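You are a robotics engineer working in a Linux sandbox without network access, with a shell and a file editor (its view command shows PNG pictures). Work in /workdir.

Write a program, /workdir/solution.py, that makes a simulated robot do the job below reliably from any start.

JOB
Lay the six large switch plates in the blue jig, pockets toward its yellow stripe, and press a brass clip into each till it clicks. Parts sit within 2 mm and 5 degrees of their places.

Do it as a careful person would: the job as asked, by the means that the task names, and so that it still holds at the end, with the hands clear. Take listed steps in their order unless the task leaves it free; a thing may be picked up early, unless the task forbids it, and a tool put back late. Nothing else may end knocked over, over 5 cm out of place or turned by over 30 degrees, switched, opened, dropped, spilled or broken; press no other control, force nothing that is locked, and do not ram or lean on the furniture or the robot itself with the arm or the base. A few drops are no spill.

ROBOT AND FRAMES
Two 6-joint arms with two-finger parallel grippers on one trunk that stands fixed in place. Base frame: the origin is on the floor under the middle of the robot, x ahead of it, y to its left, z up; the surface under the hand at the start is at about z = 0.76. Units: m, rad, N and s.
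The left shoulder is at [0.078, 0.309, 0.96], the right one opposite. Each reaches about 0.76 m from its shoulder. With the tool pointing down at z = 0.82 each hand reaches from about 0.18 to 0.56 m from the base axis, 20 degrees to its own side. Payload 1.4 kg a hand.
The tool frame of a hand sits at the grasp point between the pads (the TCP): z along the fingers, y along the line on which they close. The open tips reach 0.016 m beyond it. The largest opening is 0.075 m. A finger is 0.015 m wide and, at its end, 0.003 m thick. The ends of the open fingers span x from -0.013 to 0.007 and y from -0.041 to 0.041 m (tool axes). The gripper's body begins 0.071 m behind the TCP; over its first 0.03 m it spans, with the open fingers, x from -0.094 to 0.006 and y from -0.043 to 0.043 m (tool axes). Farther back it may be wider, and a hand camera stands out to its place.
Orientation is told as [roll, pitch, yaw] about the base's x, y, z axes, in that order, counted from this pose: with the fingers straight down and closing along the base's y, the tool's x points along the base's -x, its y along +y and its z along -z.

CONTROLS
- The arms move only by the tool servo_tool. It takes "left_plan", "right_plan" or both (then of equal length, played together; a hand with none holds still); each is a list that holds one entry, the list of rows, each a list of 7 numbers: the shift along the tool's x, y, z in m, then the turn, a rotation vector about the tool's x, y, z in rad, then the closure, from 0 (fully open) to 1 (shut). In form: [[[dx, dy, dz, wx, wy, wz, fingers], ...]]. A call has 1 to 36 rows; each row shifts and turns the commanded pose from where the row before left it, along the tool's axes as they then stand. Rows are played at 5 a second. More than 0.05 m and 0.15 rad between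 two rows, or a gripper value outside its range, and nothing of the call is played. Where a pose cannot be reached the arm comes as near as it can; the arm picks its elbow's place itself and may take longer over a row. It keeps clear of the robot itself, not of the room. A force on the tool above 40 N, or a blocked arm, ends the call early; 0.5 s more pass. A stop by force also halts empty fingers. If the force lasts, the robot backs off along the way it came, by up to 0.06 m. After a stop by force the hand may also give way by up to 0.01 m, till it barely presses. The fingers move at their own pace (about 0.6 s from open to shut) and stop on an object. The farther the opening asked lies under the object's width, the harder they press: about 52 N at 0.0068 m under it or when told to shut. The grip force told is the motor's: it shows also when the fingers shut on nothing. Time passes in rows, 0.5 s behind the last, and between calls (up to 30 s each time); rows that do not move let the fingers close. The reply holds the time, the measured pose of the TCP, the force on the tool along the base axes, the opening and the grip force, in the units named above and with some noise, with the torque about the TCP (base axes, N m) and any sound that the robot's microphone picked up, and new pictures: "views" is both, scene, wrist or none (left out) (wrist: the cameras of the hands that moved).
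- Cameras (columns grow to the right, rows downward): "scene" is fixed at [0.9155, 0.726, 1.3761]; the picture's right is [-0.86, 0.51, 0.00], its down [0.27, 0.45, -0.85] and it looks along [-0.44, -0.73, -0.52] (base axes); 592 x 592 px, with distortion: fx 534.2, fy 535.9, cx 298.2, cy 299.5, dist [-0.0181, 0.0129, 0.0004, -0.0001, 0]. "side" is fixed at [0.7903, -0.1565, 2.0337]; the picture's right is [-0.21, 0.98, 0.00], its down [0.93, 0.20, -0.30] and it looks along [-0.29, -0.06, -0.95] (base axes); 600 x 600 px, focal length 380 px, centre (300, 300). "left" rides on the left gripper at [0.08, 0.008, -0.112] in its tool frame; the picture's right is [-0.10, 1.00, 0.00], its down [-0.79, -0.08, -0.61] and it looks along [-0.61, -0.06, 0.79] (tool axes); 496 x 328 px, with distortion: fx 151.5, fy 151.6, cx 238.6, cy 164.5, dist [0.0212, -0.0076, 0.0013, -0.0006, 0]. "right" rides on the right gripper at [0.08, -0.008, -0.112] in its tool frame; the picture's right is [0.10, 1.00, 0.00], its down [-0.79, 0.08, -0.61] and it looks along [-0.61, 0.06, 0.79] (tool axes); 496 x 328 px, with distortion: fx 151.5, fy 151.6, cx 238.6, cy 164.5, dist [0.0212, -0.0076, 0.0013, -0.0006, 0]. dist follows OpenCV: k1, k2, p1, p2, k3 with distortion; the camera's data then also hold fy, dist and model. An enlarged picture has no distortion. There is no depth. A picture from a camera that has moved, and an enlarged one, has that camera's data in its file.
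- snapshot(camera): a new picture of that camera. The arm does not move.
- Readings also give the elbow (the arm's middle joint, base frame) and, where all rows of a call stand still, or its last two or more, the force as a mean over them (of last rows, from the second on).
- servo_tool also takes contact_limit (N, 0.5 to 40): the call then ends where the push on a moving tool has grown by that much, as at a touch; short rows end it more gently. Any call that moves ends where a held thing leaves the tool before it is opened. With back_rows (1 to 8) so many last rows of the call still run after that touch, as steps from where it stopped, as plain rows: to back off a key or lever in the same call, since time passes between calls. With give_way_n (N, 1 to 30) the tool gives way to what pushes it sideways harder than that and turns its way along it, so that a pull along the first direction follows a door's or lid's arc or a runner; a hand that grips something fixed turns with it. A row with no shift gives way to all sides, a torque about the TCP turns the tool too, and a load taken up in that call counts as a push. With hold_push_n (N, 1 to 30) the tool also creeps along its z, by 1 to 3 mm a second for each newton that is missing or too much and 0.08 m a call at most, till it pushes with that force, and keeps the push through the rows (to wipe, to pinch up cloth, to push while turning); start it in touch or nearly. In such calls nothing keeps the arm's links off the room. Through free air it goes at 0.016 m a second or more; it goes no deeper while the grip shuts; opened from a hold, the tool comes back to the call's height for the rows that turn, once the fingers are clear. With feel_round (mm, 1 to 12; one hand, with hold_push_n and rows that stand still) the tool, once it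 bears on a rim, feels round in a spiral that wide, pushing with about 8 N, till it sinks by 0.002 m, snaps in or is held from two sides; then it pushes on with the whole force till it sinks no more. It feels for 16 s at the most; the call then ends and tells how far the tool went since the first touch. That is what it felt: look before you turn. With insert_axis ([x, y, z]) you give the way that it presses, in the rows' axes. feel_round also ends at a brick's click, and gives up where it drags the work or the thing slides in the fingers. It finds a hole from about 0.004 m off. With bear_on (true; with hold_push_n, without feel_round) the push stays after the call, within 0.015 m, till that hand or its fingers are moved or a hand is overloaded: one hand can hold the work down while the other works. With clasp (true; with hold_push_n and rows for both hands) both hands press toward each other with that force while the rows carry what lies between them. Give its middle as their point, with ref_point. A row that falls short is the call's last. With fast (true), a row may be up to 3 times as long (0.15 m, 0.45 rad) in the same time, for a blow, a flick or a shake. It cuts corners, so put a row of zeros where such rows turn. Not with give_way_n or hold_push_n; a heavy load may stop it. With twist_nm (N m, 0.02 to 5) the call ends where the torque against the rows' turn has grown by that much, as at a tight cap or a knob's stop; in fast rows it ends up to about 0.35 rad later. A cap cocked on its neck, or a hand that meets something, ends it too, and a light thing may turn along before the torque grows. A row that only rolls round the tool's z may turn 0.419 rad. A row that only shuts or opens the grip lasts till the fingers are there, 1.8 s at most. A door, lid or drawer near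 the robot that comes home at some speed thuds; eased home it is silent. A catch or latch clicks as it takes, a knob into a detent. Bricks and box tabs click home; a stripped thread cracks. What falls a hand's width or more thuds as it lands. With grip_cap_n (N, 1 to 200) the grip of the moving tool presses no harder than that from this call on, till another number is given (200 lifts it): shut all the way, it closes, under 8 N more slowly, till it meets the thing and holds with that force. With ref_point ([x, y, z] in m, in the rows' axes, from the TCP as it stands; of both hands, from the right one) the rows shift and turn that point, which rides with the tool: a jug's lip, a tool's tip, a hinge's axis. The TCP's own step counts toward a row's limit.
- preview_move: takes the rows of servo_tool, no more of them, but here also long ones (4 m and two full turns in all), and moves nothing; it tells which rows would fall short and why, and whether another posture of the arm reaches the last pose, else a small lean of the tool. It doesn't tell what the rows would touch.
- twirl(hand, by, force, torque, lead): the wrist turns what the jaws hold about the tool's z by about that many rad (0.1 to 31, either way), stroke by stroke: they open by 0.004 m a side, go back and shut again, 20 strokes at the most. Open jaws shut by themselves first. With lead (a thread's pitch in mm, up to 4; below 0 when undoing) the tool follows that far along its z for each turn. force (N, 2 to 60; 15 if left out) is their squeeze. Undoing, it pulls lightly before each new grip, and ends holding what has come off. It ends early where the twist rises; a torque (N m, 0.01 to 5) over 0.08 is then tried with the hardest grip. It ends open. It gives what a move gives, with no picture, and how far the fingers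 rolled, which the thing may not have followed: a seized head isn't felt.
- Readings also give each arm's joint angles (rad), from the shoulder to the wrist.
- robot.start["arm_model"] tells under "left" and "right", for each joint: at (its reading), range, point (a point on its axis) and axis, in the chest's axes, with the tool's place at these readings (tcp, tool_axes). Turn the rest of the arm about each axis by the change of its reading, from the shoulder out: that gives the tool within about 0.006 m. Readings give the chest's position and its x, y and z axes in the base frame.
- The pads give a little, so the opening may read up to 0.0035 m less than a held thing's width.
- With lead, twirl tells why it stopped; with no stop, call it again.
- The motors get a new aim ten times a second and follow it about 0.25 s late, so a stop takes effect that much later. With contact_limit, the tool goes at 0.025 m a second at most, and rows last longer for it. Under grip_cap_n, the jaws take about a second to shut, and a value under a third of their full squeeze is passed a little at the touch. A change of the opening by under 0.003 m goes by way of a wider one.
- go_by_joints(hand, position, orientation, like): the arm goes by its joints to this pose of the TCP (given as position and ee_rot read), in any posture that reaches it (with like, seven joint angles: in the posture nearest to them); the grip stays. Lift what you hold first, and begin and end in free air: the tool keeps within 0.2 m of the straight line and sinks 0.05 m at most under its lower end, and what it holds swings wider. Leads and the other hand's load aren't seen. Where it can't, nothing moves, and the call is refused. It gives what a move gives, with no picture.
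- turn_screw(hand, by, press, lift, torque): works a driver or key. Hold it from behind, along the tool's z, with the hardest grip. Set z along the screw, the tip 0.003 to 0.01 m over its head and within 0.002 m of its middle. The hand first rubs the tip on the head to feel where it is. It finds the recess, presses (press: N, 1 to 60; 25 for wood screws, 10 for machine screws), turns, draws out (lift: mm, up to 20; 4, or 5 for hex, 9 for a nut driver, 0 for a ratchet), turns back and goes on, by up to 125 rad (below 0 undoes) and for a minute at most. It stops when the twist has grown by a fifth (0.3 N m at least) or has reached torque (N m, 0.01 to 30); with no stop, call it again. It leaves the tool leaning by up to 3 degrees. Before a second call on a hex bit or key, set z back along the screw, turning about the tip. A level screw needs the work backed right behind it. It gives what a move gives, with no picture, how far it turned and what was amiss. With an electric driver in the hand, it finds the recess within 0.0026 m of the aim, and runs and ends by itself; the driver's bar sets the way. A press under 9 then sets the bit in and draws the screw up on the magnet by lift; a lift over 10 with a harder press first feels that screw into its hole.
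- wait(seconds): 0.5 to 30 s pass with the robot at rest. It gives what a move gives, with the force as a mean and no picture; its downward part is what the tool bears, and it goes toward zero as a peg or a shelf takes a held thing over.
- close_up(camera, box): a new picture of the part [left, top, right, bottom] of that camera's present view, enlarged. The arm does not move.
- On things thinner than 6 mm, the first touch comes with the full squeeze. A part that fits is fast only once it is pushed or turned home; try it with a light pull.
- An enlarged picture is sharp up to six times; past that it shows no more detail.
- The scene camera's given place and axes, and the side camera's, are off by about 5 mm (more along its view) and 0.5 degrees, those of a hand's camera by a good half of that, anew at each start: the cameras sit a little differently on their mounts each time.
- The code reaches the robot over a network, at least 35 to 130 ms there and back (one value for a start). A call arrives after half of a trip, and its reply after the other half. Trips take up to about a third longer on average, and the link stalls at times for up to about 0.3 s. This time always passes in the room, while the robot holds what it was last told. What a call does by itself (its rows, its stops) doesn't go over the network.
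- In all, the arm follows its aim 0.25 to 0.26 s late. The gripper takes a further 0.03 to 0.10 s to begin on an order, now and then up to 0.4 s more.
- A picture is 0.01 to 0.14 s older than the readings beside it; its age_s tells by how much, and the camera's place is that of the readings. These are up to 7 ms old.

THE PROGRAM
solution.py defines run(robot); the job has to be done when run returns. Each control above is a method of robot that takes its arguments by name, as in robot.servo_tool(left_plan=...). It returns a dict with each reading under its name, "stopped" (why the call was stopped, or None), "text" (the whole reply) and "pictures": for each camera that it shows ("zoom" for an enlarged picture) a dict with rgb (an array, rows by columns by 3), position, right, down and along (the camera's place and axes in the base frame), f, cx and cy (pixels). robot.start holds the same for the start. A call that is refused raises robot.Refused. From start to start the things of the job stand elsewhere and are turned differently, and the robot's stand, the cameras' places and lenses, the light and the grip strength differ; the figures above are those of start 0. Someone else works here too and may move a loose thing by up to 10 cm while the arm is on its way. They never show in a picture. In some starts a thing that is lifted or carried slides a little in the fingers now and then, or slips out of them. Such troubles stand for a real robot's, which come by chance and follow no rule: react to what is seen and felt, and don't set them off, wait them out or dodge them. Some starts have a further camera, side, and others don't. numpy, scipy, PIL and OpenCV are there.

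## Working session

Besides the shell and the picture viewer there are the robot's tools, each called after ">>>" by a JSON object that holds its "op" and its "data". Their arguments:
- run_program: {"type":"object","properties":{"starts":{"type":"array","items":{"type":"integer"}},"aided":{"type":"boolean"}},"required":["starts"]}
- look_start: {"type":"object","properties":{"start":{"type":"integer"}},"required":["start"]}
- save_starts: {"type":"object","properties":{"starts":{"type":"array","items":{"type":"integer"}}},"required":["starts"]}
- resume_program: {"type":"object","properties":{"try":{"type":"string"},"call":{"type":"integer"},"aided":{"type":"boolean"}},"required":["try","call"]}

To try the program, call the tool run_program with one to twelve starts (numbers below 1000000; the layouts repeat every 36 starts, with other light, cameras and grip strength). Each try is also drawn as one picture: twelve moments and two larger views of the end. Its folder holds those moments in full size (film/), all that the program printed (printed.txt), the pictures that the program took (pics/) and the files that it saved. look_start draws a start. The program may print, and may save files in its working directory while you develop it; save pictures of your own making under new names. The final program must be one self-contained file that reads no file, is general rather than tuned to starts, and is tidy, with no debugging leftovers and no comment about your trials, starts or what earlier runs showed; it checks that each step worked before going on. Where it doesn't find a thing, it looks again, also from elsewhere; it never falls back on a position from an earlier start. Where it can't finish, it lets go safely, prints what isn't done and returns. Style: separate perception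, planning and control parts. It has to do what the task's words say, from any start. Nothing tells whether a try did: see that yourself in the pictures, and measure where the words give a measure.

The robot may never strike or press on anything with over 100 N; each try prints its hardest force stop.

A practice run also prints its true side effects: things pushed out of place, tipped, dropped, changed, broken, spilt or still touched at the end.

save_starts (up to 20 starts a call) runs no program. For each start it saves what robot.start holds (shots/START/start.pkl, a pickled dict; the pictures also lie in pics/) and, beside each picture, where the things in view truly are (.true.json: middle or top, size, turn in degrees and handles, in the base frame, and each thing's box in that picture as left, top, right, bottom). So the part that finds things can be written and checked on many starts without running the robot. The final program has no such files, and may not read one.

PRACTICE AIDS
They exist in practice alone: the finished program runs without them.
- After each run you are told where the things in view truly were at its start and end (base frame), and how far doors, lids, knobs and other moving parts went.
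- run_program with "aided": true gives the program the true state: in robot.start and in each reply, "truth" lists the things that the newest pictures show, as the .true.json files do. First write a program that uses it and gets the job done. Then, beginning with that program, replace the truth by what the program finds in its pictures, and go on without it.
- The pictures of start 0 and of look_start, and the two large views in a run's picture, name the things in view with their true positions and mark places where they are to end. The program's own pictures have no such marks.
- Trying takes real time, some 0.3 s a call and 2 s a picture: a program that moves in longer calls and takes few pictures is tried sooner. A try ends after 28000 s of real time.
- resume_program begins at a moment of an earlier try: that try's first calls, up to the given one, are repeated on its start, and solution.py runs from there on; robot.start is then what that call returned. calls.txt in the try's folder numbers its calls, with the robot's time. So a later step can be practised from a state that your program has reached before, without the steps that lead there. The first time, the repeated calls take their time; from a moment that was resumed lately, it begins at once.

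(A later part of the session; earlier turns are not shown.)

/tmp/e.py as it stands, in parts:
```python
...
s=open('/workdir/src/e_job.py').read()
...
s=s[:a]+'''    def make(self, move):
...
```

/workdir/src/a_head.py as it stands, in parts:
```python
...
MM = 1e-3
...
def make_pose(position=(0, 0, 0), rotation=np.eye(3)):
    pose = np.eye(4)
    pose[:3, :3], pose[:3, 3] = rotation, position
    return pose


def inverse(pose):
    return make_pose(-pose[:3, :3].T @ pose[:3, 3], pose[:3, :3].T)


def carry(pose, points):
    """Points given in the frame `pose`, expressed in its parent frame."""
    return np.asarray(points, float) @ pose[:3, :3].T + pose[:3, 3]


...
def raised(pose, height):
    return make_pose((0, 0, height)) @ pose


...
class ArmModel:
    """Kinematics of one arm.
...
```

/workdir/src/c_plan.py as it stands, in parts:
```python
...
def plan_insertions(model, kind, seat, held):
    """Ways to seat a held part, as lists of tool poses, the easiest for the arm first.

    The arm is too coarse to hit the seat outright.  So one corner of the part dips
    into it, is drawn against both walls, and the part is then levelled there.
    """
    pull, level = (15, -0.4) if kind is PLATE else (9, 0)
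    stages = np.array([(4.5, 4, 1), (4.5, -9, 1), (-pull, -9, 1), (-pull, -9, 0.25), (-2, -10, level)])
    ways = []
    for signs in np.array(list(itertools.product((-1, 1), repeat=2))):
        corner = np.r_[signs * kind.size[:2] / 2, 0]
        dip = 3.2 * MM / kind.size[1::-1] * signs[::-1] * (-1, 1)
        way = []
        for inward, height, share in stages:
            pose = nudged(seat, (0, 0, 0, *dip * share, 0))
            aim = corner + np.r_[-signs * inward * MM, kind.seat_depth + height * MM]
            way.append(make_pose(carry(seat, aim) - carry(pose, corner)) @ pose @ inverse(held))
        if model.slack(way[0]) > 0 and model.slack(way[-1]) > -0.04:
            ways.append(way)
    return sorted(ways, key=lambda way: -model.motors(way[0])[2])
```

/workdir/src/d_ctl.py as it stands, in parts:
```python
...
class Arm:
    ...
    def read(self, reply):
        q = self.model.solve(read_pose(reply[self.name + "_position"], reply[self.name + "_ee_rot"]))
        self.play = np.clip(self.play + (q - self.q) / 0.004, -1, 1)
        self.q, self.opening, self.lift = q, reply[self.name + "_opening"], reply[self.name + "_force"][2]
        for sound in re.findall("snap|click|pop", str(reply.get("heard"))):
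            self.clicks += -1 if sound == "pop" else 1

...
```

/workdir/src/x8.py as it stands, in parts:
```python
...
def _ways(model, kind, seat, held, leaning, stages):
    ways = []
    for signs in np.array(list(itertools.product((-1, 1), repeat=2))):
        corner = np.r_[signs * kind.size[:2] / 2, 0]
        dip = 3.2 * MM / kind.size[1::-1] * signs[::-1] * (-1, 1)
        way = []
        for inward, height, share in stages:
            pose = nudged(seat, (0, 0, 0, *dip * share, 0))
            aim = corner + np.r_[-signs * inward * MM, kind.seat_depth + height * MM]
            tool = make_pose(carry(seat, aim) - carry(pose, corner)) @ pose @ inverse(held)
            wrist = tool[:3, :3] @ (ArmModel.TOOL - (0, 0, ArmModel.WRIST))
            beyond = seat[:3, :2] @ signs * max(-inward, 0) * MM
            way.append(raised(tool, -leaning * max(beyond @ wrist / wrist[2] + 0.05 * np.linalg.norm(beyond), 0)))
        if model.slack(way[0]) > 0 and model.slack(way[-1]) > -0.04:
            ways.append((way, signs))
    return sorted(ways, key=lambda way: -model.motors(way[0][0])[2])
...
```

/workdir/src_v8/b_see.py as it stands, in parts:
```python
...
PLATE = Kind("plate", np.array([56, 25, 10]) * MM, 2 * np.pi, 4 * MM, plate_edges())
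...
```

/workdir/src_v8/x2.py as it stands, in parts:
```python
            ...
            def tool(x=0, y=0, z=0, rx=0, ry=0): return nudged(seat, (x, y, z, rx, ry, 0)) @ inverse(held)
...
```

```bash
cd /workdir && cat src/e_job.py
```

```text
# ======================================================================
# The job
# ======================================================================

class Bench:
    """What is known of the work place, and the moves of the empty hands that find it out."""

    # Views for calibration: place along the jig toward the arm's side, span, tilt, turn, roll.
    CALIBRATION_VIEWS = ((0.04, 0.30, 0, 0.5, 0.0), (0.05, 0.25, 0, -0.6, 0.15), (0.0, 0.26, 0.5, 0.0, 0.0),
                         (-0.08, 0.25, 0.6, 0.3, 0.0), (-0.03, 0.24, 0.1, 0.9, -0.2), (0.05, 0.22, 0, 1.4, 0.0),
                         (0.06, 0.21, 0, 0.6, 0.0))

    # How far to each side of the jig the hands look for parts.
    WIDTH = 0.56

    def __init__(self, robot):
        self.arms = [Arm(robot, "left"), Arm(robot, "right")]
        self.models = [arm.model for arm in self.arms]
        self.calibration = Calibration()
        self.clutter = Clutter()
        self.loose = []
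        self.seated = {PLATE: set(), CLIP: set()}
        self.leads = {PLATE: [], CLIP: []}
        self.disturbed = set()

    @property
    def jig(self):
        return self.calibration.jig

    @property
    def clicks(self):
        return sum(arm.clicks for arm in self.arms)

    def open_slots(self, kind):
        """The slots that are ready for a part of this kind."""
        return [slot for slot in (SLOTS if kind is PLATE else sorted(self.seated[PLATE])) if slot not in self.seated[kind]]

    def stock(self, kind):
        """The loose parts of a kind that are worth trying, the least tried first."""
        return sorted((part for part in self.loose if part.kind is kind and not part.hopeless), key=lambda part: len(part.failed))

    def missing(self, kind):
        return len(SLOTS) - len(self.seated[kind]) - len(self.stock(kind))

    def undone(self):
        lacking = [f"slot {slot + 1} lacks its {kind.name}" for kind in self.seated for slot in SLOTS
                   if slot not in self.seated[kind]]
        return lacking + ["not all clips have clicked"] * (self.clicks < len(self.seated[CLIP]))

    def arm_of(self, model):
        return next(arm for arm in self.arms if arm.model is model)

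    def nearest_arm(self, point):
        return min(self.arms, key=lambda arm: np.linalg.norm(point - arm.model.base))

    def within_reach(self, point):
        near = np.hypot(*(point - self.nearest_arm(point).model.base)[:2]) < ArmModel.REACH
        return near and abs(point[1] - self.jig[1, 3]) < self.WIDTH + 0.05

    def free_space(self, kind):
        return FreeSpace(kind, self.obstacles(), self.clutter, self.jig)

    def obstacles(self, but=None):
        table = min(TABLE_Z, carry(but.pose, but.kind.corners)[:, 2].min()) if but else TABLE_Z
        boxes = [(make_pose((0, 0, table - 0.1)), np.array([4, 4, 0.1])), (raised(self.jig, -JIG_SIZE[2]), JIG_SIZE)]
        boxes += [(self.jig @ seat_pose(kind, slot), kind.size) for kind in self.seated for slot in self.seated[kind]]
        return Obstacles(boxes + [(part.pose, part.kind.size) for part in self.loose if part is not but])

    def park(self, arm):
        if arm.holding:
            arm.release()
        if np.abs(arm.q - park_joints(arm.side)).max() > 0.1:
            arm.rise(0.08)
            arm.swing(park_joints(arm.side))

    def fly(self, arm, pose):
        """Take an empty hand to a pose above the things on the table, with the other arm out of the way."""
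        for other in self.arms:
            if other is not arm:
                self.park(other)
        q = arm.model.motors(pose)
        for clearance in (0.04, 0.06, 0.09, 0.12):
            arm.rise(clearance)
            way = [arm.model.actual(arm.q + (q - arm.q) * share) for share in np.linspace(0.1, 0.9, 9)]
            if min(lowest_point(arm.model, step) for step in way) > 0.034:
                break
        arm.swing(q)

    def find_jig(self, arm):
        for x, y in ((0.42, 0.0), (0.42, 0.12), (0.42, -0.12), (0.55, 0.0), (0.34, 0.0)):
            point = np.array([x, y, TABLE_Z])
            pose = plan_view(arm.model, point, 0.34, turn=0.3 * arm.side, clearance=0.12)
            if pose is not None:
                self.fly(arm, pose)
                picture = arm.look([point], 0.22)
                fit = find_jig(picture)
                DBG('findjig', picture=picture, fit=fit, edges=jig_edges())
                if fit:
                    self.calibration.add_jig(arm.model, arm.q, arm.play, picture, fit.pose)
                    self.calibration.solve([arm.model])
                    return
        raise Setback("the jig is not to be seen")

    def view_jig(self, arm):
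        known = len(self.calibration.jig_views[arm.model]) > 2
        picture = arm.look(carry(self.jig, JIG_CORNERS), 0.015 if known else 0.05)
        fit = fit_jig(picture, self.jig)
        DBG('jig', picture=picture, fit=fit, edges=jig_edges())
        if fit.score > 0.8 and fit.seen > 0.4:
            self.calibration.add_jig(arm.model, arm.q, arm.play, picture, fit.pose)
            self.calibration.solve([arm.model])

    def view_fingertips(self, arm):
        """Look at the fingertips with the jig's blue face behind them."""
        for along, back in ((0.04, 0.008), (0.02, 0.0), (0.05, 0.016), (0.0, 0.008)):
            point = carry(self.jig, (-back, along * arm.side, 0))
            poses = [view_pose(arm.model, point, yaw_of(self.jig), tilt, 0.195, 30 * DEG) for tilt in (0, 0.15, 0.3)]
            self.fly(arm, next((pose for pose in poses if arm.model.slack(pose) > 0.02), poses[-1]))
            self.view_jig(arm)
            views = []
            for opening in (0.02, 0.062):
                arm.set_opening(opening, rest=4)
                picture = arm.look(carry(arm.pose, fingertip_points(arm.opening)), 0.012)
                pixels = find_fingertips(picture, self.jig)
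                DBG('tips', picture=picture, pixels=pixels, opening=arm.opening, name=arm.name)
                if pixels is not None:
                    views.append((arm.opening, picture, pixels))
            if len(views) == 2:
                for view in views:
                    self.calibration.add_tips(arm.model, *view)
                self.calibration.solve([arm.model])
                if np.abs(self.calibration.misses(arm.model, self.jig)[-2:]).max() < 4:
                    arm.mount_doubt = 0.4 * MM
                    return
                self.calibration.tip_views[arm.model].clear()
        raise Setback(f"the {arm.name} camera does not show its fingertips")

    def touch_jig(self, arm):
        """Rest the fingertips on the jig on both sides of a slot, to learn how far they reach."""
        rest = self.jig @ make_pose((0, 1.5 * SLOT_PITCH * arm.side, TIP_Z), hand_rotation(0))
        if strain(arm.model, rest) > 4:
            return
        arm.closure = 1 - (SLOT_PITCH - 3 * MM) / FULL_OPENING
        self.fly(arm, plan_lift(arm.model, rest, 0.045))
        arm.approach(raised(rest, 3 * MM), 3 * MM)
        arm.travel(raised(rest, -6 * MM), step=2 * MM)
        picture = arm.look(carry(rest, [(0, 0, TIP_Z)]), 0.07)
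        fit = track_jig(picture, self.jig, ())
        DBG('touch', picture=picture, fit=fit, edges=jig_edges(), tip=carry(inverse(fit.pose) @ arm.pose, (0, 0, TIP_Z)), by_model=carry(inverse(self.jig) @ arm.pose, (0, 0, TIP_Z)), lift=arm.lift)
        if fit.score > 0.8 and arm.pose[2, 3] > rest[2, 3] - 4 * MM:
            self.calibration.add_jig(arm.model, arm.q, arm.play, picture, fit.pose)
            self.calibration.add_touch(arm.model, picture, fit.pose)
        arm.closure = 0.0
        arm.rise(0.04)

    def circle_jig(self, arm, views, aside=0.0):
        for along, span, tilt, turn, roll in views:
            point = carry(self.jig, (0, along * arm.side, 0))
            pose = plan_view(arm.model, point, span, tilt, turn * arm.side + aside, roll * arm.side)
            if pose is not None:
                self.fly(arm, pose)
                self.view_jig(arm)

    def calibrate(self, arm):
        """Learn the jig's place, and where a hand and its camera truly are."""
        self.calibration.forget(arm.model)
        self.find_jig(arm)
        self.circle_jig(arm, self.CALIBRATION_VIEWS[:3])
        self.view_fingertips(arm)
        self.circle_jig(arm, self.CALIBRATION_VIEWS[3:])
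        if not self.calibration.agrees(arm.model):
            self.circle_jig(arm, self.CALIBRATION_VIEWS, 0.25)
        if not self.calibration.agrees(arm.model):
            raise Setback(f"the {arm.name} camera's views of the jig do not agree")
        self.touch_jig(arm)
        self.calibration.solve(self.models[:self.arms.index(arm) + 1])
        DBG('cal' if arm.side < 0 else 'cal0', jig=self.jig, errors=[a.model.errors for a in self.arms], misses=[[round(float(abs(x).max()), 1) for x in self.calibration.misses(a.model, self.jig)] for a in self.arms])

    def note(self, kind, fit):
        """Bring the list of loose parts up to date with a fit; gives the part, or None if it is fast in a plate."""
        if kind is CLIP and self.clicks > len(self.seated[CLIP]):
            for slot in self.open_slots(CLIP):
                if distance(fit.pose, self.jig @ seat_pose(CLIP, slot)) < 6 * MM:
                    self.seated[CLIP].add(slot)
                    return None
            if any(part.kind is PLATE and distance(fit.pose, part.pose @ CLIP_IN_PLATE) < 8 * MM for part in self.loose):
                return None
        part = next((part for part in self.loose if part.kind is kind
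                     and distance(part.pose @ kind.middle, fit.pose @ kind.middle) < 0.9 * kind.size[1]), None)
        if part is None:
            part = Part(kind, fit.pose)
            self.loose.append(part)
        part.pose, part.askew = fit.pose if fit.askew else levelled(fit.pose, part.pose, kind.period), fit.askew
        return part

    def view(self, arm, point, span, margin, **view):
        """A picture of a place from `span` away, or None if the arm has no way to take it."""
        pose = plan_view(arm.model, point, span, **view)
        if pose is None:
            return None
        arm.closure = 0.0
        self.fly(arm, pose)
        return arm.look([point], margin)

    def examine(self, arm, point, close=False, askew=None, **view):
        """Look at the table round a point and give the loose parts there; those of the kind `askew` may lie anyhow."""
        point = np.r_[point[0], np.clip(point[1], self.jig[1, 3] - self.WIDTH, self.jig[1, 3] + self.WIDTH), TABLE_Z]
        span, margin, half = (0.22, 0.055, 0.05) if close else (0.3, 0.09, 0.14)
        picture = self.view(arm, point, span, margin, **view)
        if picture is None:
            return []
        jig = self.sight_jig(picture)
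        seen = [self.note(kind, fit) for kind, filled in self.seated.items() if len(filled) < len(SLOTS)
                for fit in find_parts(picture, kind, point[:2], half, jig, filled, kind is askew)
                if self.within_reach(fit.pose[:3, 3])]
        seen = list(filter(None, seen))
        self.clutter.add(picture, [carry(part.pose, part.kind.corners) for part in seen])
        DBG('examine', picture=picture, point=point, askew=askew, close=close, seated={k.name: set(v) for k, v in self.seated.items()}, fits=[dict(kind=p.kind.name, pose=p.pose, score=p.askew, seen=0) for p in seen])
        return seen

    def survey(self):
        for arm in reversed(self.arms):
            for point in survey_points(arm.model):
                self.examine(arm, point)

    def lose(self, kind, way, askew):
        """Note that a part is somewhere along a way or near its end, and whether it may lie askew."""
        self.leads[kind] = way[::-1] + points_round(way[-1])
        if askew:
            self.disturbed.add(kind)

    def scan(self, point, askew, attempt):
        """Look round a point from afar, at each attempt from another side; gives the loose parts there."""
        return self.examine(self.nearest_arm(point), point, askew=askew, turn=0.4 * ((attempt + 1) % 3 - 1))

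    def search(self, kind, attempt):
        """Follow the leads until no part of a kind is missing."""
        points, self.leads[kind] = self.leads[kind], []
        for point in points:
            self.scan(point, kind if kind in self.disturbed else None, attempt)
            if self.missing(kind) <= 0:
                return

    def search_everywhere(self, kind, attempt):
        self.leads[kind] = list(carry(self.jig, grid([0], (-100, 0, 100), [0])))
        self.leads[kind] += [point for arm in self.arms for point in survey_points(arm.model, (attempt + 2) % 3 - 1)]
        if attempt > 1:
            self.disturbed.add(kind)
        self.search(kind, attempt)

    def clip_solids(self, slots):
        return [carry(self.jig @ seat_pose(CLIP, slot), CLIP.corners) for slot in slots]

    def sight_jig(self, picture, covers=()):
        """The jig's pose as a picture shows it, apart from what some solids cover."""
        return track_jig(picture, self.jig, self.seated[PLATE], [*self.clip_solids(self.seated[CLIP]), *covers]).pose

    def unseated(self, picture, slot, kinds):
        """Those of some kinds that a picture does not show in their seats in a slot."""
        clips = self.clip_solids(self.seated[CLIP] | {slot} if self.clicks else ())
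        jig = self.sight_jig(picture, clips + [carry(self.jig @ slot_pose(slot), PLATE.corners)])
        DBG('check', slot=slot)
        return [kind for kind in kinds if not (plate_sits(picture, jig @ slot_pose(slot), clips) if kind is PLATE else
                                               clip_sits(picture, jig @ seat_pose(CLIP, slot)))]

    def check(self, slot, kinds):
        """Those of some kinds that are not seen in a slot, neither from one side nor from another."""
        point = carry(self.jig @ slot_pose(slot), (0, 0, PLATE.size[2]))
        arm = self.nearest_arm(point)
        for turn, tilt in ((0.0, 0.25), (0.6, 0.1), (-0.5, 0.1)):
            picture = self.view(arm, point, 0.2, 0.05, turn=turn * arm.side, tilt=tilt) if kinds else None
            if picture:
                kinds = self.unseated(picture, slot, kinds)
        return kinds

    def push_clip(self, slot):
        """Press the clip that lies in a slot's pocket down with shut fingertips."""
        model, tool = plan_push(self.models, self.jig @ seat_pose(CLIP, slot))
        arm = self.arm_of(model)
        arm.closure = 1.0
        self.fly(arm, plan_lift(model, plan_glide(model, tool)[0], 0.015))
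        picture = arm.look(carry(self.jig @ slot_pose(slot), PLATE.corners), 0.03)
        tool = self.sight_jig(picture, self.clip_solids([slot])) @ inverse(self.jig) @ tool
        arm.approach(raised(tool, 5 * MM), 1.5 * MM)
        arm.travel(tool, step=2 * MM)
        DBG('push', slot=slot, picture=arm.look(carry(self.jig @ slot_pose(slot), PLATE.corners), 0.01), miss=(tool - arm.pose)[:3, 3])
        arm.press_home()
        arm.ease()
< truncated lines 291-313 >
...dian of tilt.
    FLEX, FLEX_BY_TILT = 0.4 * MM, -2.7 * MM

    def __init__(self, bench, arm, move):
        self.bench, self.arm, self.move = bench, arm, move
        self.part, self.kind, self.grasp = move.part, move.part.kind, move.grasp
        self.clicks = bench.clicks
        self.held = None
        self.at_seat = False

    @property
    def clicked(self):
        return self.kind is CLIP and self.bench.clicks > self.clicks

    def hover(self):
        """Bring the open hand over the part and take a last look at it; gives the picture."""
        arm, part, grasp = self.arm, self.part, self.grasp
        arm.closure = 1 - min((grasp.width + 2 * grasp.gap) / FULL_OPENING, 1)
        hover = plan_glide(arm.model, part.foot @ grasp.hold)[0]
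        self.bench.fly(arm, plan_lift(arm.model, plan_glide(arm.model, hover)[0], 5 * MM))
        arm.travel(hover, step=6 * MM)
        arm.correct(hover, arm.trim)
        picture = arm.look(carry(part.pose, self.kind.corners), 0.01)
        if not part.askew:
            picture = picture.without([carry(self.bench.sight_jig(picture), JIG_TOP)])
        fit = fit_lying(picture, self.kind, part.pose)
        DBG('hover', picture=picture, fit=fit, kind=self.kind, was=part.pose, askew=part.askew)
        if fit.score < 0.45:
            raise Setback(f"the {self.kind.name} is not under the hand")
        part.pose = fit.pose if part.askew else levelled(fit.pose, part.pose, self.kind.period)
        return picture

    def reach(self, tool, tolerance):
        """Bring the open fingers down beside the part, to within `tolerance` of the right height."""
        sideways = min(self.grasp.gap / 2, 2.5 * MM)
        if not self.arm.approach(tool, (sideways, sideways, tolerance), self.grasp.gap, 7):
            raise Setback(f"the fingers do not get down beside the {self.kind.name}")

    def feel_floor(self):
        """Rest the open fingers on the table beside the part; gives how much higher than expected that is."""
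        arm, tool = self.arm, self.part.pose @ self.grasp.hold
        self.reach(tool, 3 * MM)
        arm.travel(raised(tool, -self.grasp.height - 8 * MM), step=3 * MM)
        rise = arm.fingertips[:, 2].min() + self.FLEX + self.FLEX_BY_TILT * self.grasp.tilt - self.part.pose[2, 3]
        DBG('floor', kind=self.kind, rise=rise, z=self.part.pose[2, 3], lift=arm.lift, name=arm.name, tilt=self.grasp.tilt, tool=arm.pose)
        arm.travel(plan_glide(arm.model, tool, self.grasp.gap)[1], step=6 * MM, rest=0)
        if abs(rise) > 6 * MM:
            raise Setback(f"the {self.kind.name} does not stand free on the table")
        return rise

    def pick(self):
        """Take hold of a part that stands on the table, at a well known height."""
        arm, part = self.arm, self.part
        picture = self.hover()
        part.pose = picture.slid(part.pose, self.feel_floor())
        self.reach(part.pose @ self.grasp.hold, 0.9 * MM if self.move.slot is not None else 2 * MM)
        arm.set_opening(0, rest=3)
        self.held = squared(inverse(arm.pose) @ part.pose, self.grasp.quarter)
        DBG('grip', miss=(part.pose @ self.grasp.hold - arm.pose)[:3, 3], opening=arm.opening, width=self.grasp.width)
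        if not arm.holds(self.grasp.width):
            raise Setback(f"the fingers did not close on the {self.kind.name}")

    def pick_askew(self):
        """Take hold of a part that lies anyhow, as deep as the fingers get."""
        arm, before = self.arm, self.part.pose
        foot = self.part.foot
        self.hover()
        tool = self.part.pose @ inverse(before) @ foot @ self.grasp.hold
        self.reach(raised(tool, 7 * MM), 2 * MM)
        arm.travel(raised(tool, -1 * MM), step=2 * MM)
        arm.set_opening(0, rest=3)
        DBG('grip', miss=(tool - arm.pose)[:3, 3], opening=arm.opening, width=self.grasp.width)
        if not arm.holding:
            raise Setback(f"the fingers did not close on the {self.kind.name}")

    def bring(self, tool, foot_z):
        """Carry the held part across to over a tool pose at which its foot would be at `foot_z`."""
        arm = self.arm
        height = max(TABLE_Z + self.CARRY_HEIGHT[self.kind] - foot_z, arm.pose[2, 3] + 0.02 - tool[2, 3])
        arm.travel(*plan_carry(arm.model, arm.pose, tool, height))
        if not arm.holding:
            raise Setback(f"the {self.kind.name} has left the fingers")

    def put_down(self, tool):
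        """Lower the held part until it rests on the table, and let go."""
        arm = self.arm
        self.bring(tool, TABLE_Z)
        arm.travel(raised(tool, 6 * MM), step=5 * MM, rest=0)
        arm.travel(raised(tool, -9 * MM), step=2.5 * MM)
        DBG('putdown', z=arm.pose[2, 3] - tool[2, 3], lift=arm.lift)
        if arm.pose[2, 3] > tool[2, 3] + 7 * MM:
            self.bench.clutter.mark(tool)
            raise Setback(f"something is in the way under the {self.kind.name}")
        arm.release()

    def put_aside(self):
        """Put the held part on a free spot, to take hold of it anew."""
        arm, part = self.arm, self.part
        arm.ease()
        hold = self.grasp.hold if self.held is None else inverse(self.held)
        goal = plan_spot(arm.model, arm.pose, hold, self.bench.free_space(self.kind),
                         upright_holds([arm.model], part.size), arm.pose[:3, 3])
        self.put_down(part.foot @ hold if goal is None else goal)

    def measure(self, thorough):
        """From one picture, find how the part lies in the fingers; gives the picture and the seat's pose."""
        bench, arm, kind = self.bench, self.arm, self.kind
        if not arm.holds(self.grasp.width):
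            raise Setback(f"the {kind.name} is not square in the fingers")
        slot = carry(bench.jig @ slot_pose(self.move.slot), PLATE.corners)
        picture = arm.look(np.r_[slot, carry(arm.pose @ self.held, kind.corners)], 0.018)
        fit = fit_held(picture, kind, arm.pose @ self.held, self.grasp.quarter, thorough)
        DBG('held', picture=picture, fit=fit, kind=kind, was=arm.pose @ self.held, tool=arm.pose)
        self.held = inverse(arm.pose) @ fit.pose
        jig = track_jig(picture, bench.jig, bench.seated[PLATE], [carry(fit.pose, kind.corners)])
        DBG('track', picture=picture, fit=jig, edges=jig_edges(bench.seated[PLATE]), was=bench.jig)
        return picture, jig.pose @ inverse(bench.jig) @ self.move.goal

    def work_in(self, way):
        """Take the held part along a way into its seat; tells whether it has gone in."""
        arm = self.arm
        arm.approach(way[0], (1.5 * MM, 1.5 * MM, 2 * MM))
        arm.travel(*way[1:], step=2.5 * MM)
        picture, seat = self.measure(thorough=False)
        part = arm.pose @ self.held
        height = part[2, 3] - seat[2, 3]
        aside = min(distance(seat, part), distance(seat, picture.slid(part, -height)))
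        DBG('inserted', kind=self.kind, off=step_between(seat, part) * 1e3, aside=aside, lift=arm.lift, clicked=self.clicked, slot=self.move.slot)
        sunk = aside < self.SEAT_SLACK[self.kind] and height < self.kind.seat_depth - 1.2 * MM
        return sunk or self.kind is PLATE and outline_fits(picture, seat)

    def insert(self):
        """Carry the held part to its seat, work it in, and let go."""
        arm, goal = self.arm, self.move.goal
        self.bring(goal @ inverse(self.held), goal[2, 3])
        self.at_seat = True
        for attempt in range(4):
            _, seat = self.measure(thorough=True)
            ways = plan_insertions(arm.model, self.kind, seat, self.held)
            if not ways:
                break
            way = ways[attempt // 2 % len(ways)]
            if self.work_in(way):
                if self.kind is PLATE:
                    return arm.release()
                if not self.clicked:
                    arm.press_home()
            if not self.clicked:
                arm.ease()
                arm.play_rows([], rest=2)
            if self.clicked:
                return arm.release()
            arm.travel(plan_lift(arm.model, arm.pose, 0.008), plan_glide(arm.model, way[0])[0], step=4 * MM)
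        raise Setback(f"the {self.kind.name} does not go into its seat")

    def confirm_seated(self):
        """See that the part sits; of a clip, also that it has stayed clicked and that its plate still sits."""
        bench, arm, kind, slot = self.bench, self.arm, self.kind, self.move.slot
        arm.closure = 0.0
        arm.travel(plan_lift(arm.model, arm.pose, 0.02))
        picture = arm.look(carry(bench.jig @ slot_pose(slot), PLATE.corners), 0.02)
        if bench.check(slot, bench.unseated(picture, slot, {PLATE, kind})):
            raise Setback(f"the {kind.name} does not sit in its seat")
        if kind is CLIP and not self.clicked:
            bench.push_clip(slot)
            if not self.clicked:
                raise Setback("the clip has popped up and does not click in again")
        bench.seated[kind].add(slot)
        if bench.clicks > len(bench.seated[CLIP]) and not bench.unseated(picture, slot, [CLIP]):
            bench.seated[CLIP].add(slot)

    def make(self):
        part = self.part
        part.failed.append((self.arm.side, self.grasp.quarter))
        if part.askew:
            self.pick_askew()
        else:
            self.pick()
        self.bench.loose.remove(part)
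        if self.move.slot is None:
            self.put_down(self.move.goal)
        else:
            self.insert()
            self.confirm_seated()

    def abandon(self):
        """After a setback, put down what the hand still holds and take the hand clear."""
        arm = self.arm
        for _ in range(3):
            if not arm.holding or self.clicked:
                break
            with suppress(Setback):
                self.put_aside()
        if arm.holding:
            arm.release()
        elif lowest_point(arm.model, arm.pose) < 0.03:
            arm.withdraw(3 * MM)


class Job:
    """Chooses the moves, and finds the parts again when one of them goes wrong."""

    def __init__(self, robot):
        self.bench = Bench(robot)
        self.confirmed = set()
        self.setbacks = 0
        self.searches = {PLATE: 0, CLIP: 0}

    def report(self, setback):
        self.setbacks += 1
        DBG('setback', text=str(setback))
        print(f"Setback: {setback}.")

    def insist(self, step, *arguments):
        for _ in range(2):
            try:
                return step(*arguments)
            except Setback as setback:
                self.report(setback)
        return step(*arguments)

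    def plan(self, kind):
        """The next move: parts that lie askew come first, since they may be in the way."""
        bench, models = self.bench, self.bench.models
        parts, space = bench.stock(kind), bench.free_space(kind)
        for part in parts:
            move = part.askew and plan_rescue(models, part, bench.obstacles(but=part), space)
            if move:
                return move
        grasps = {part: {model: plan_grasps(model, part, bench.obstacles(but=part)) for model in models}
                  for part in parts if not part.askew}
        return plan_move(models, grasps, bench.open_slots(kind), bench.jig, space)

    def confirm(self, arm, part):
        """Look at a part again before reaching for it, closely and if need be from afar."""
        bench, place = self.bench, part.pose[:3, 3]
        askew = part.kind if part.askew or part.failed else None
        broadside = np.clip(wrapped(yaw_of(part.pose) + np.pi / 2 - arm.model.bearing(place), np.pi), -0.9, 0.9)
        views = [dict(turn=turn + broadside * part.askew, tilt=0.2 * part.askew, angle=20 * DEG)
                 for turn in np.roll((0.0, 0.5, -0.5), len(part.failed))[:2]]
        if not (any(part in bench.examine(arm, place, True, askew, **view) for view in views)
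                or part in bench.scan(place, askew, self.setbacks)):
            bench.loose.remove(part)
            bench.lose(part.kind, [place], part.askew)
            raise Setback(f"a {part.kind.name} is no longer where it was")
        self.confirmed.add(part)

    def make(self, move):
        bench, arm, part = self.bench, self.bench.arm_of(move.model), move.part
        DBG('move', kind=part.kind, arm=arm.name, grasp=(move.grasp.quarter, move.grasp.tilt, move.grasp.ahead, move.grasp.gap), cost=move.cost, slot=move.slot, pose=part.pose, goal=move.goal, askew=part.askew)
        handling, mishap = Handling(bench, arm, move), False
        self.confirmed.clear()
        try:
            handling.make()
        except Setback as setback:
            self.report(setback)
            mishap = True
            if arm.holding and part in bench.loose:
                bench.loose.remove(part)
            handling.abandon()
        if part not in bench.loose and (mishap or move.slot is None):
            bench.lose(part.kind, points_along(part.pose[:3, 3], arm.pose[:3, 3]), mishap or part.askew)
        if mishap and handling.at_seat:
            bench.audit([slot for slot in SLOTS if abs(slot - move.slot) <= 1])

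    def advance(self, kind):
        """Take one step toward seating all parts of a kind; tells whether there was one to take."""
        bench = self.bench
        if not bench.open_slots(kind):
            return False
        if bench.leads[kind]:
            bench.search(kind, self.setbacks)
            return True
        move = self.plan(kind)
        if move is None or bench.missing(kind) > 0 and not self.searches[kind]:
            if self.searches[kind] == 4:
                return False
            self.searches[kind] += 1
            bench.search_everywhere(kind, self.searches[kind])
        elif move.part in self.confirmed:
            self.make(move)
        else:
            self.confirm(bench.arm_of(move.model), move.part)
        return True

    def work(self):
        """Seat the plates, then the clips, until a last look at all slots changes nothing."""
        bench = self.bench
        for arm in bench.arms:
            self.insist(bench.calibrate, arm)
        self.insist(bench.survey)
        for _ in range(200):
            try:
                if not self.advance(PLATE) and not self.advance(CLIP):
                    undone = bench.undone()
                    bench.audit()
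                    if bench.undone() == undone:
                        return
            except Setback as setback:
                self.report(setback)

    def finish(self):
        """Take both hands clear, and tell what is not done."""
        for arm in self.bench.arms:
            with suppress(Setback):
                self.insist(self.bench.park, arm)
        undone = self.bench.undone()
        print("Not done: " + "; ".join(undone) + "." if undone else "All six plates are in the jig with their clips clicked in.")


def run(robot):
    job = Job(robot)
    try:
        job.work()
    except Setback as setback:
        print(f"Giving up: {setback}.")
    finally:
        job.finish()
```

```bash
cd /workdir && cp -r src src_v9 && python3 - <<'E'
p='src/c_plan.py'; s=open(p).read()
a='''    into it, is drawn against both walls, and the part is then levelled there.
    """
    pull, level = (15, -0.4) if kind is PLATE else (9, 0)
'''
b='''    into it, is drawn against both walls, and the part is then levelled there.
    Against a wall, a leaning hand gives way about its wrist and would lift the
    part out again, so it is aimed that much deeper.
    """
    pull, level, deepen = (15, -0.4, 1.0) if kind is PLATE else (9, 0, 0.5)
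'''
assert a in s; s=s.replace(a,b)
a='''            way.append(make_pose(carry(seat, aim) - carry(pose, corner)) @ pose @ inverse(held))
'''
b='''            tool = make_pose(carry(seat, aim) - carry(pose, corner)) @ pose @ inverse(held)
            hand = tool[:3, :3] @ (ArmModel.TOOL - (0, 0, ArmModel.WRIST))
            beyond = seat[:3, :2] @ signs * max(-inward, 0) * MM
            lifted = max(beyond @ hand / hand[2] + 0.05 * np.linalg.norm(beyond), 0)
            way.append(raised(tool, -deepen * lifted))
'''
assert a in s; s=s.replace(a,b)
open(p,'w').write(s)
E
python3 build.py && python3 /tmp/names.py; sed -n 285,320p src/e_job.py
```

```text
unused globals []
stored never read set()
unknown attrs set()
        tool = self.sight_jig(picture, self.clip_solids([slot])) @ inverse(self.jig) @ tool
        arm.approach(raised(tool, 5 * MM), 1.5 * MM)
        arm.travel(tool, step=2 * MM)
        DBG('push', slot=slot, picture=arm.look(carry(self.jig @ slot_pose(slot), PLATE.corners), 0.01), miss=(tool - arm.pose)[:3, 3])
        arm.press_home()
        arm.ease()
        arm.withdraw(3 * MM)

    def audit(self, slots=SLOTS):
        """Look at what has been seated in some slots, strike off what is not in place, and press in clips that have popped."""
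        for slot in slots:
            amiss = self.check(slot, [kind for kind in self.seated if slot in self.seated[kind]])
            if amiss:
                print(f"The {amiss[0].name} of slot {slot + 1} is not in its seat.")
                self.lose(amiss[0], [(self.jig @ slot_pose(slot))[:3, 3]], askew=True)
                for kind in {amiss[0], CLIP}:
                    self.seated[kind].discard(slot)
        for slot in slots:
            if slot in self.seated[CLIP] and self.clicks < len(self.seated[CLIP]):
                self.push_clip(slot)


class Handling:
    """The steps by which an arm makes one move."""

    CARRY_HEIGHT = {PLATE: 0.03, CLIP: 0.036}
    SEAT_SLACK = {PLATE: 1.3 * MM, CLIP: 2.2 * MM}

    # How much lower the motors tell resting fingertips to be, and how that changes with a radian of tilt.
    FLEX, FLEX_BY_TILT = 0.4 * MM, -2.7 * MM

    def __init__(self, bench, arm, move):
        self.bench, self.arm, self.move = bench, arm, move
        self.part, self.kind, self.grasp = move.part, move.part.kind, move.grasp
        self.clicks = bench.clicks
        self.held = None
```

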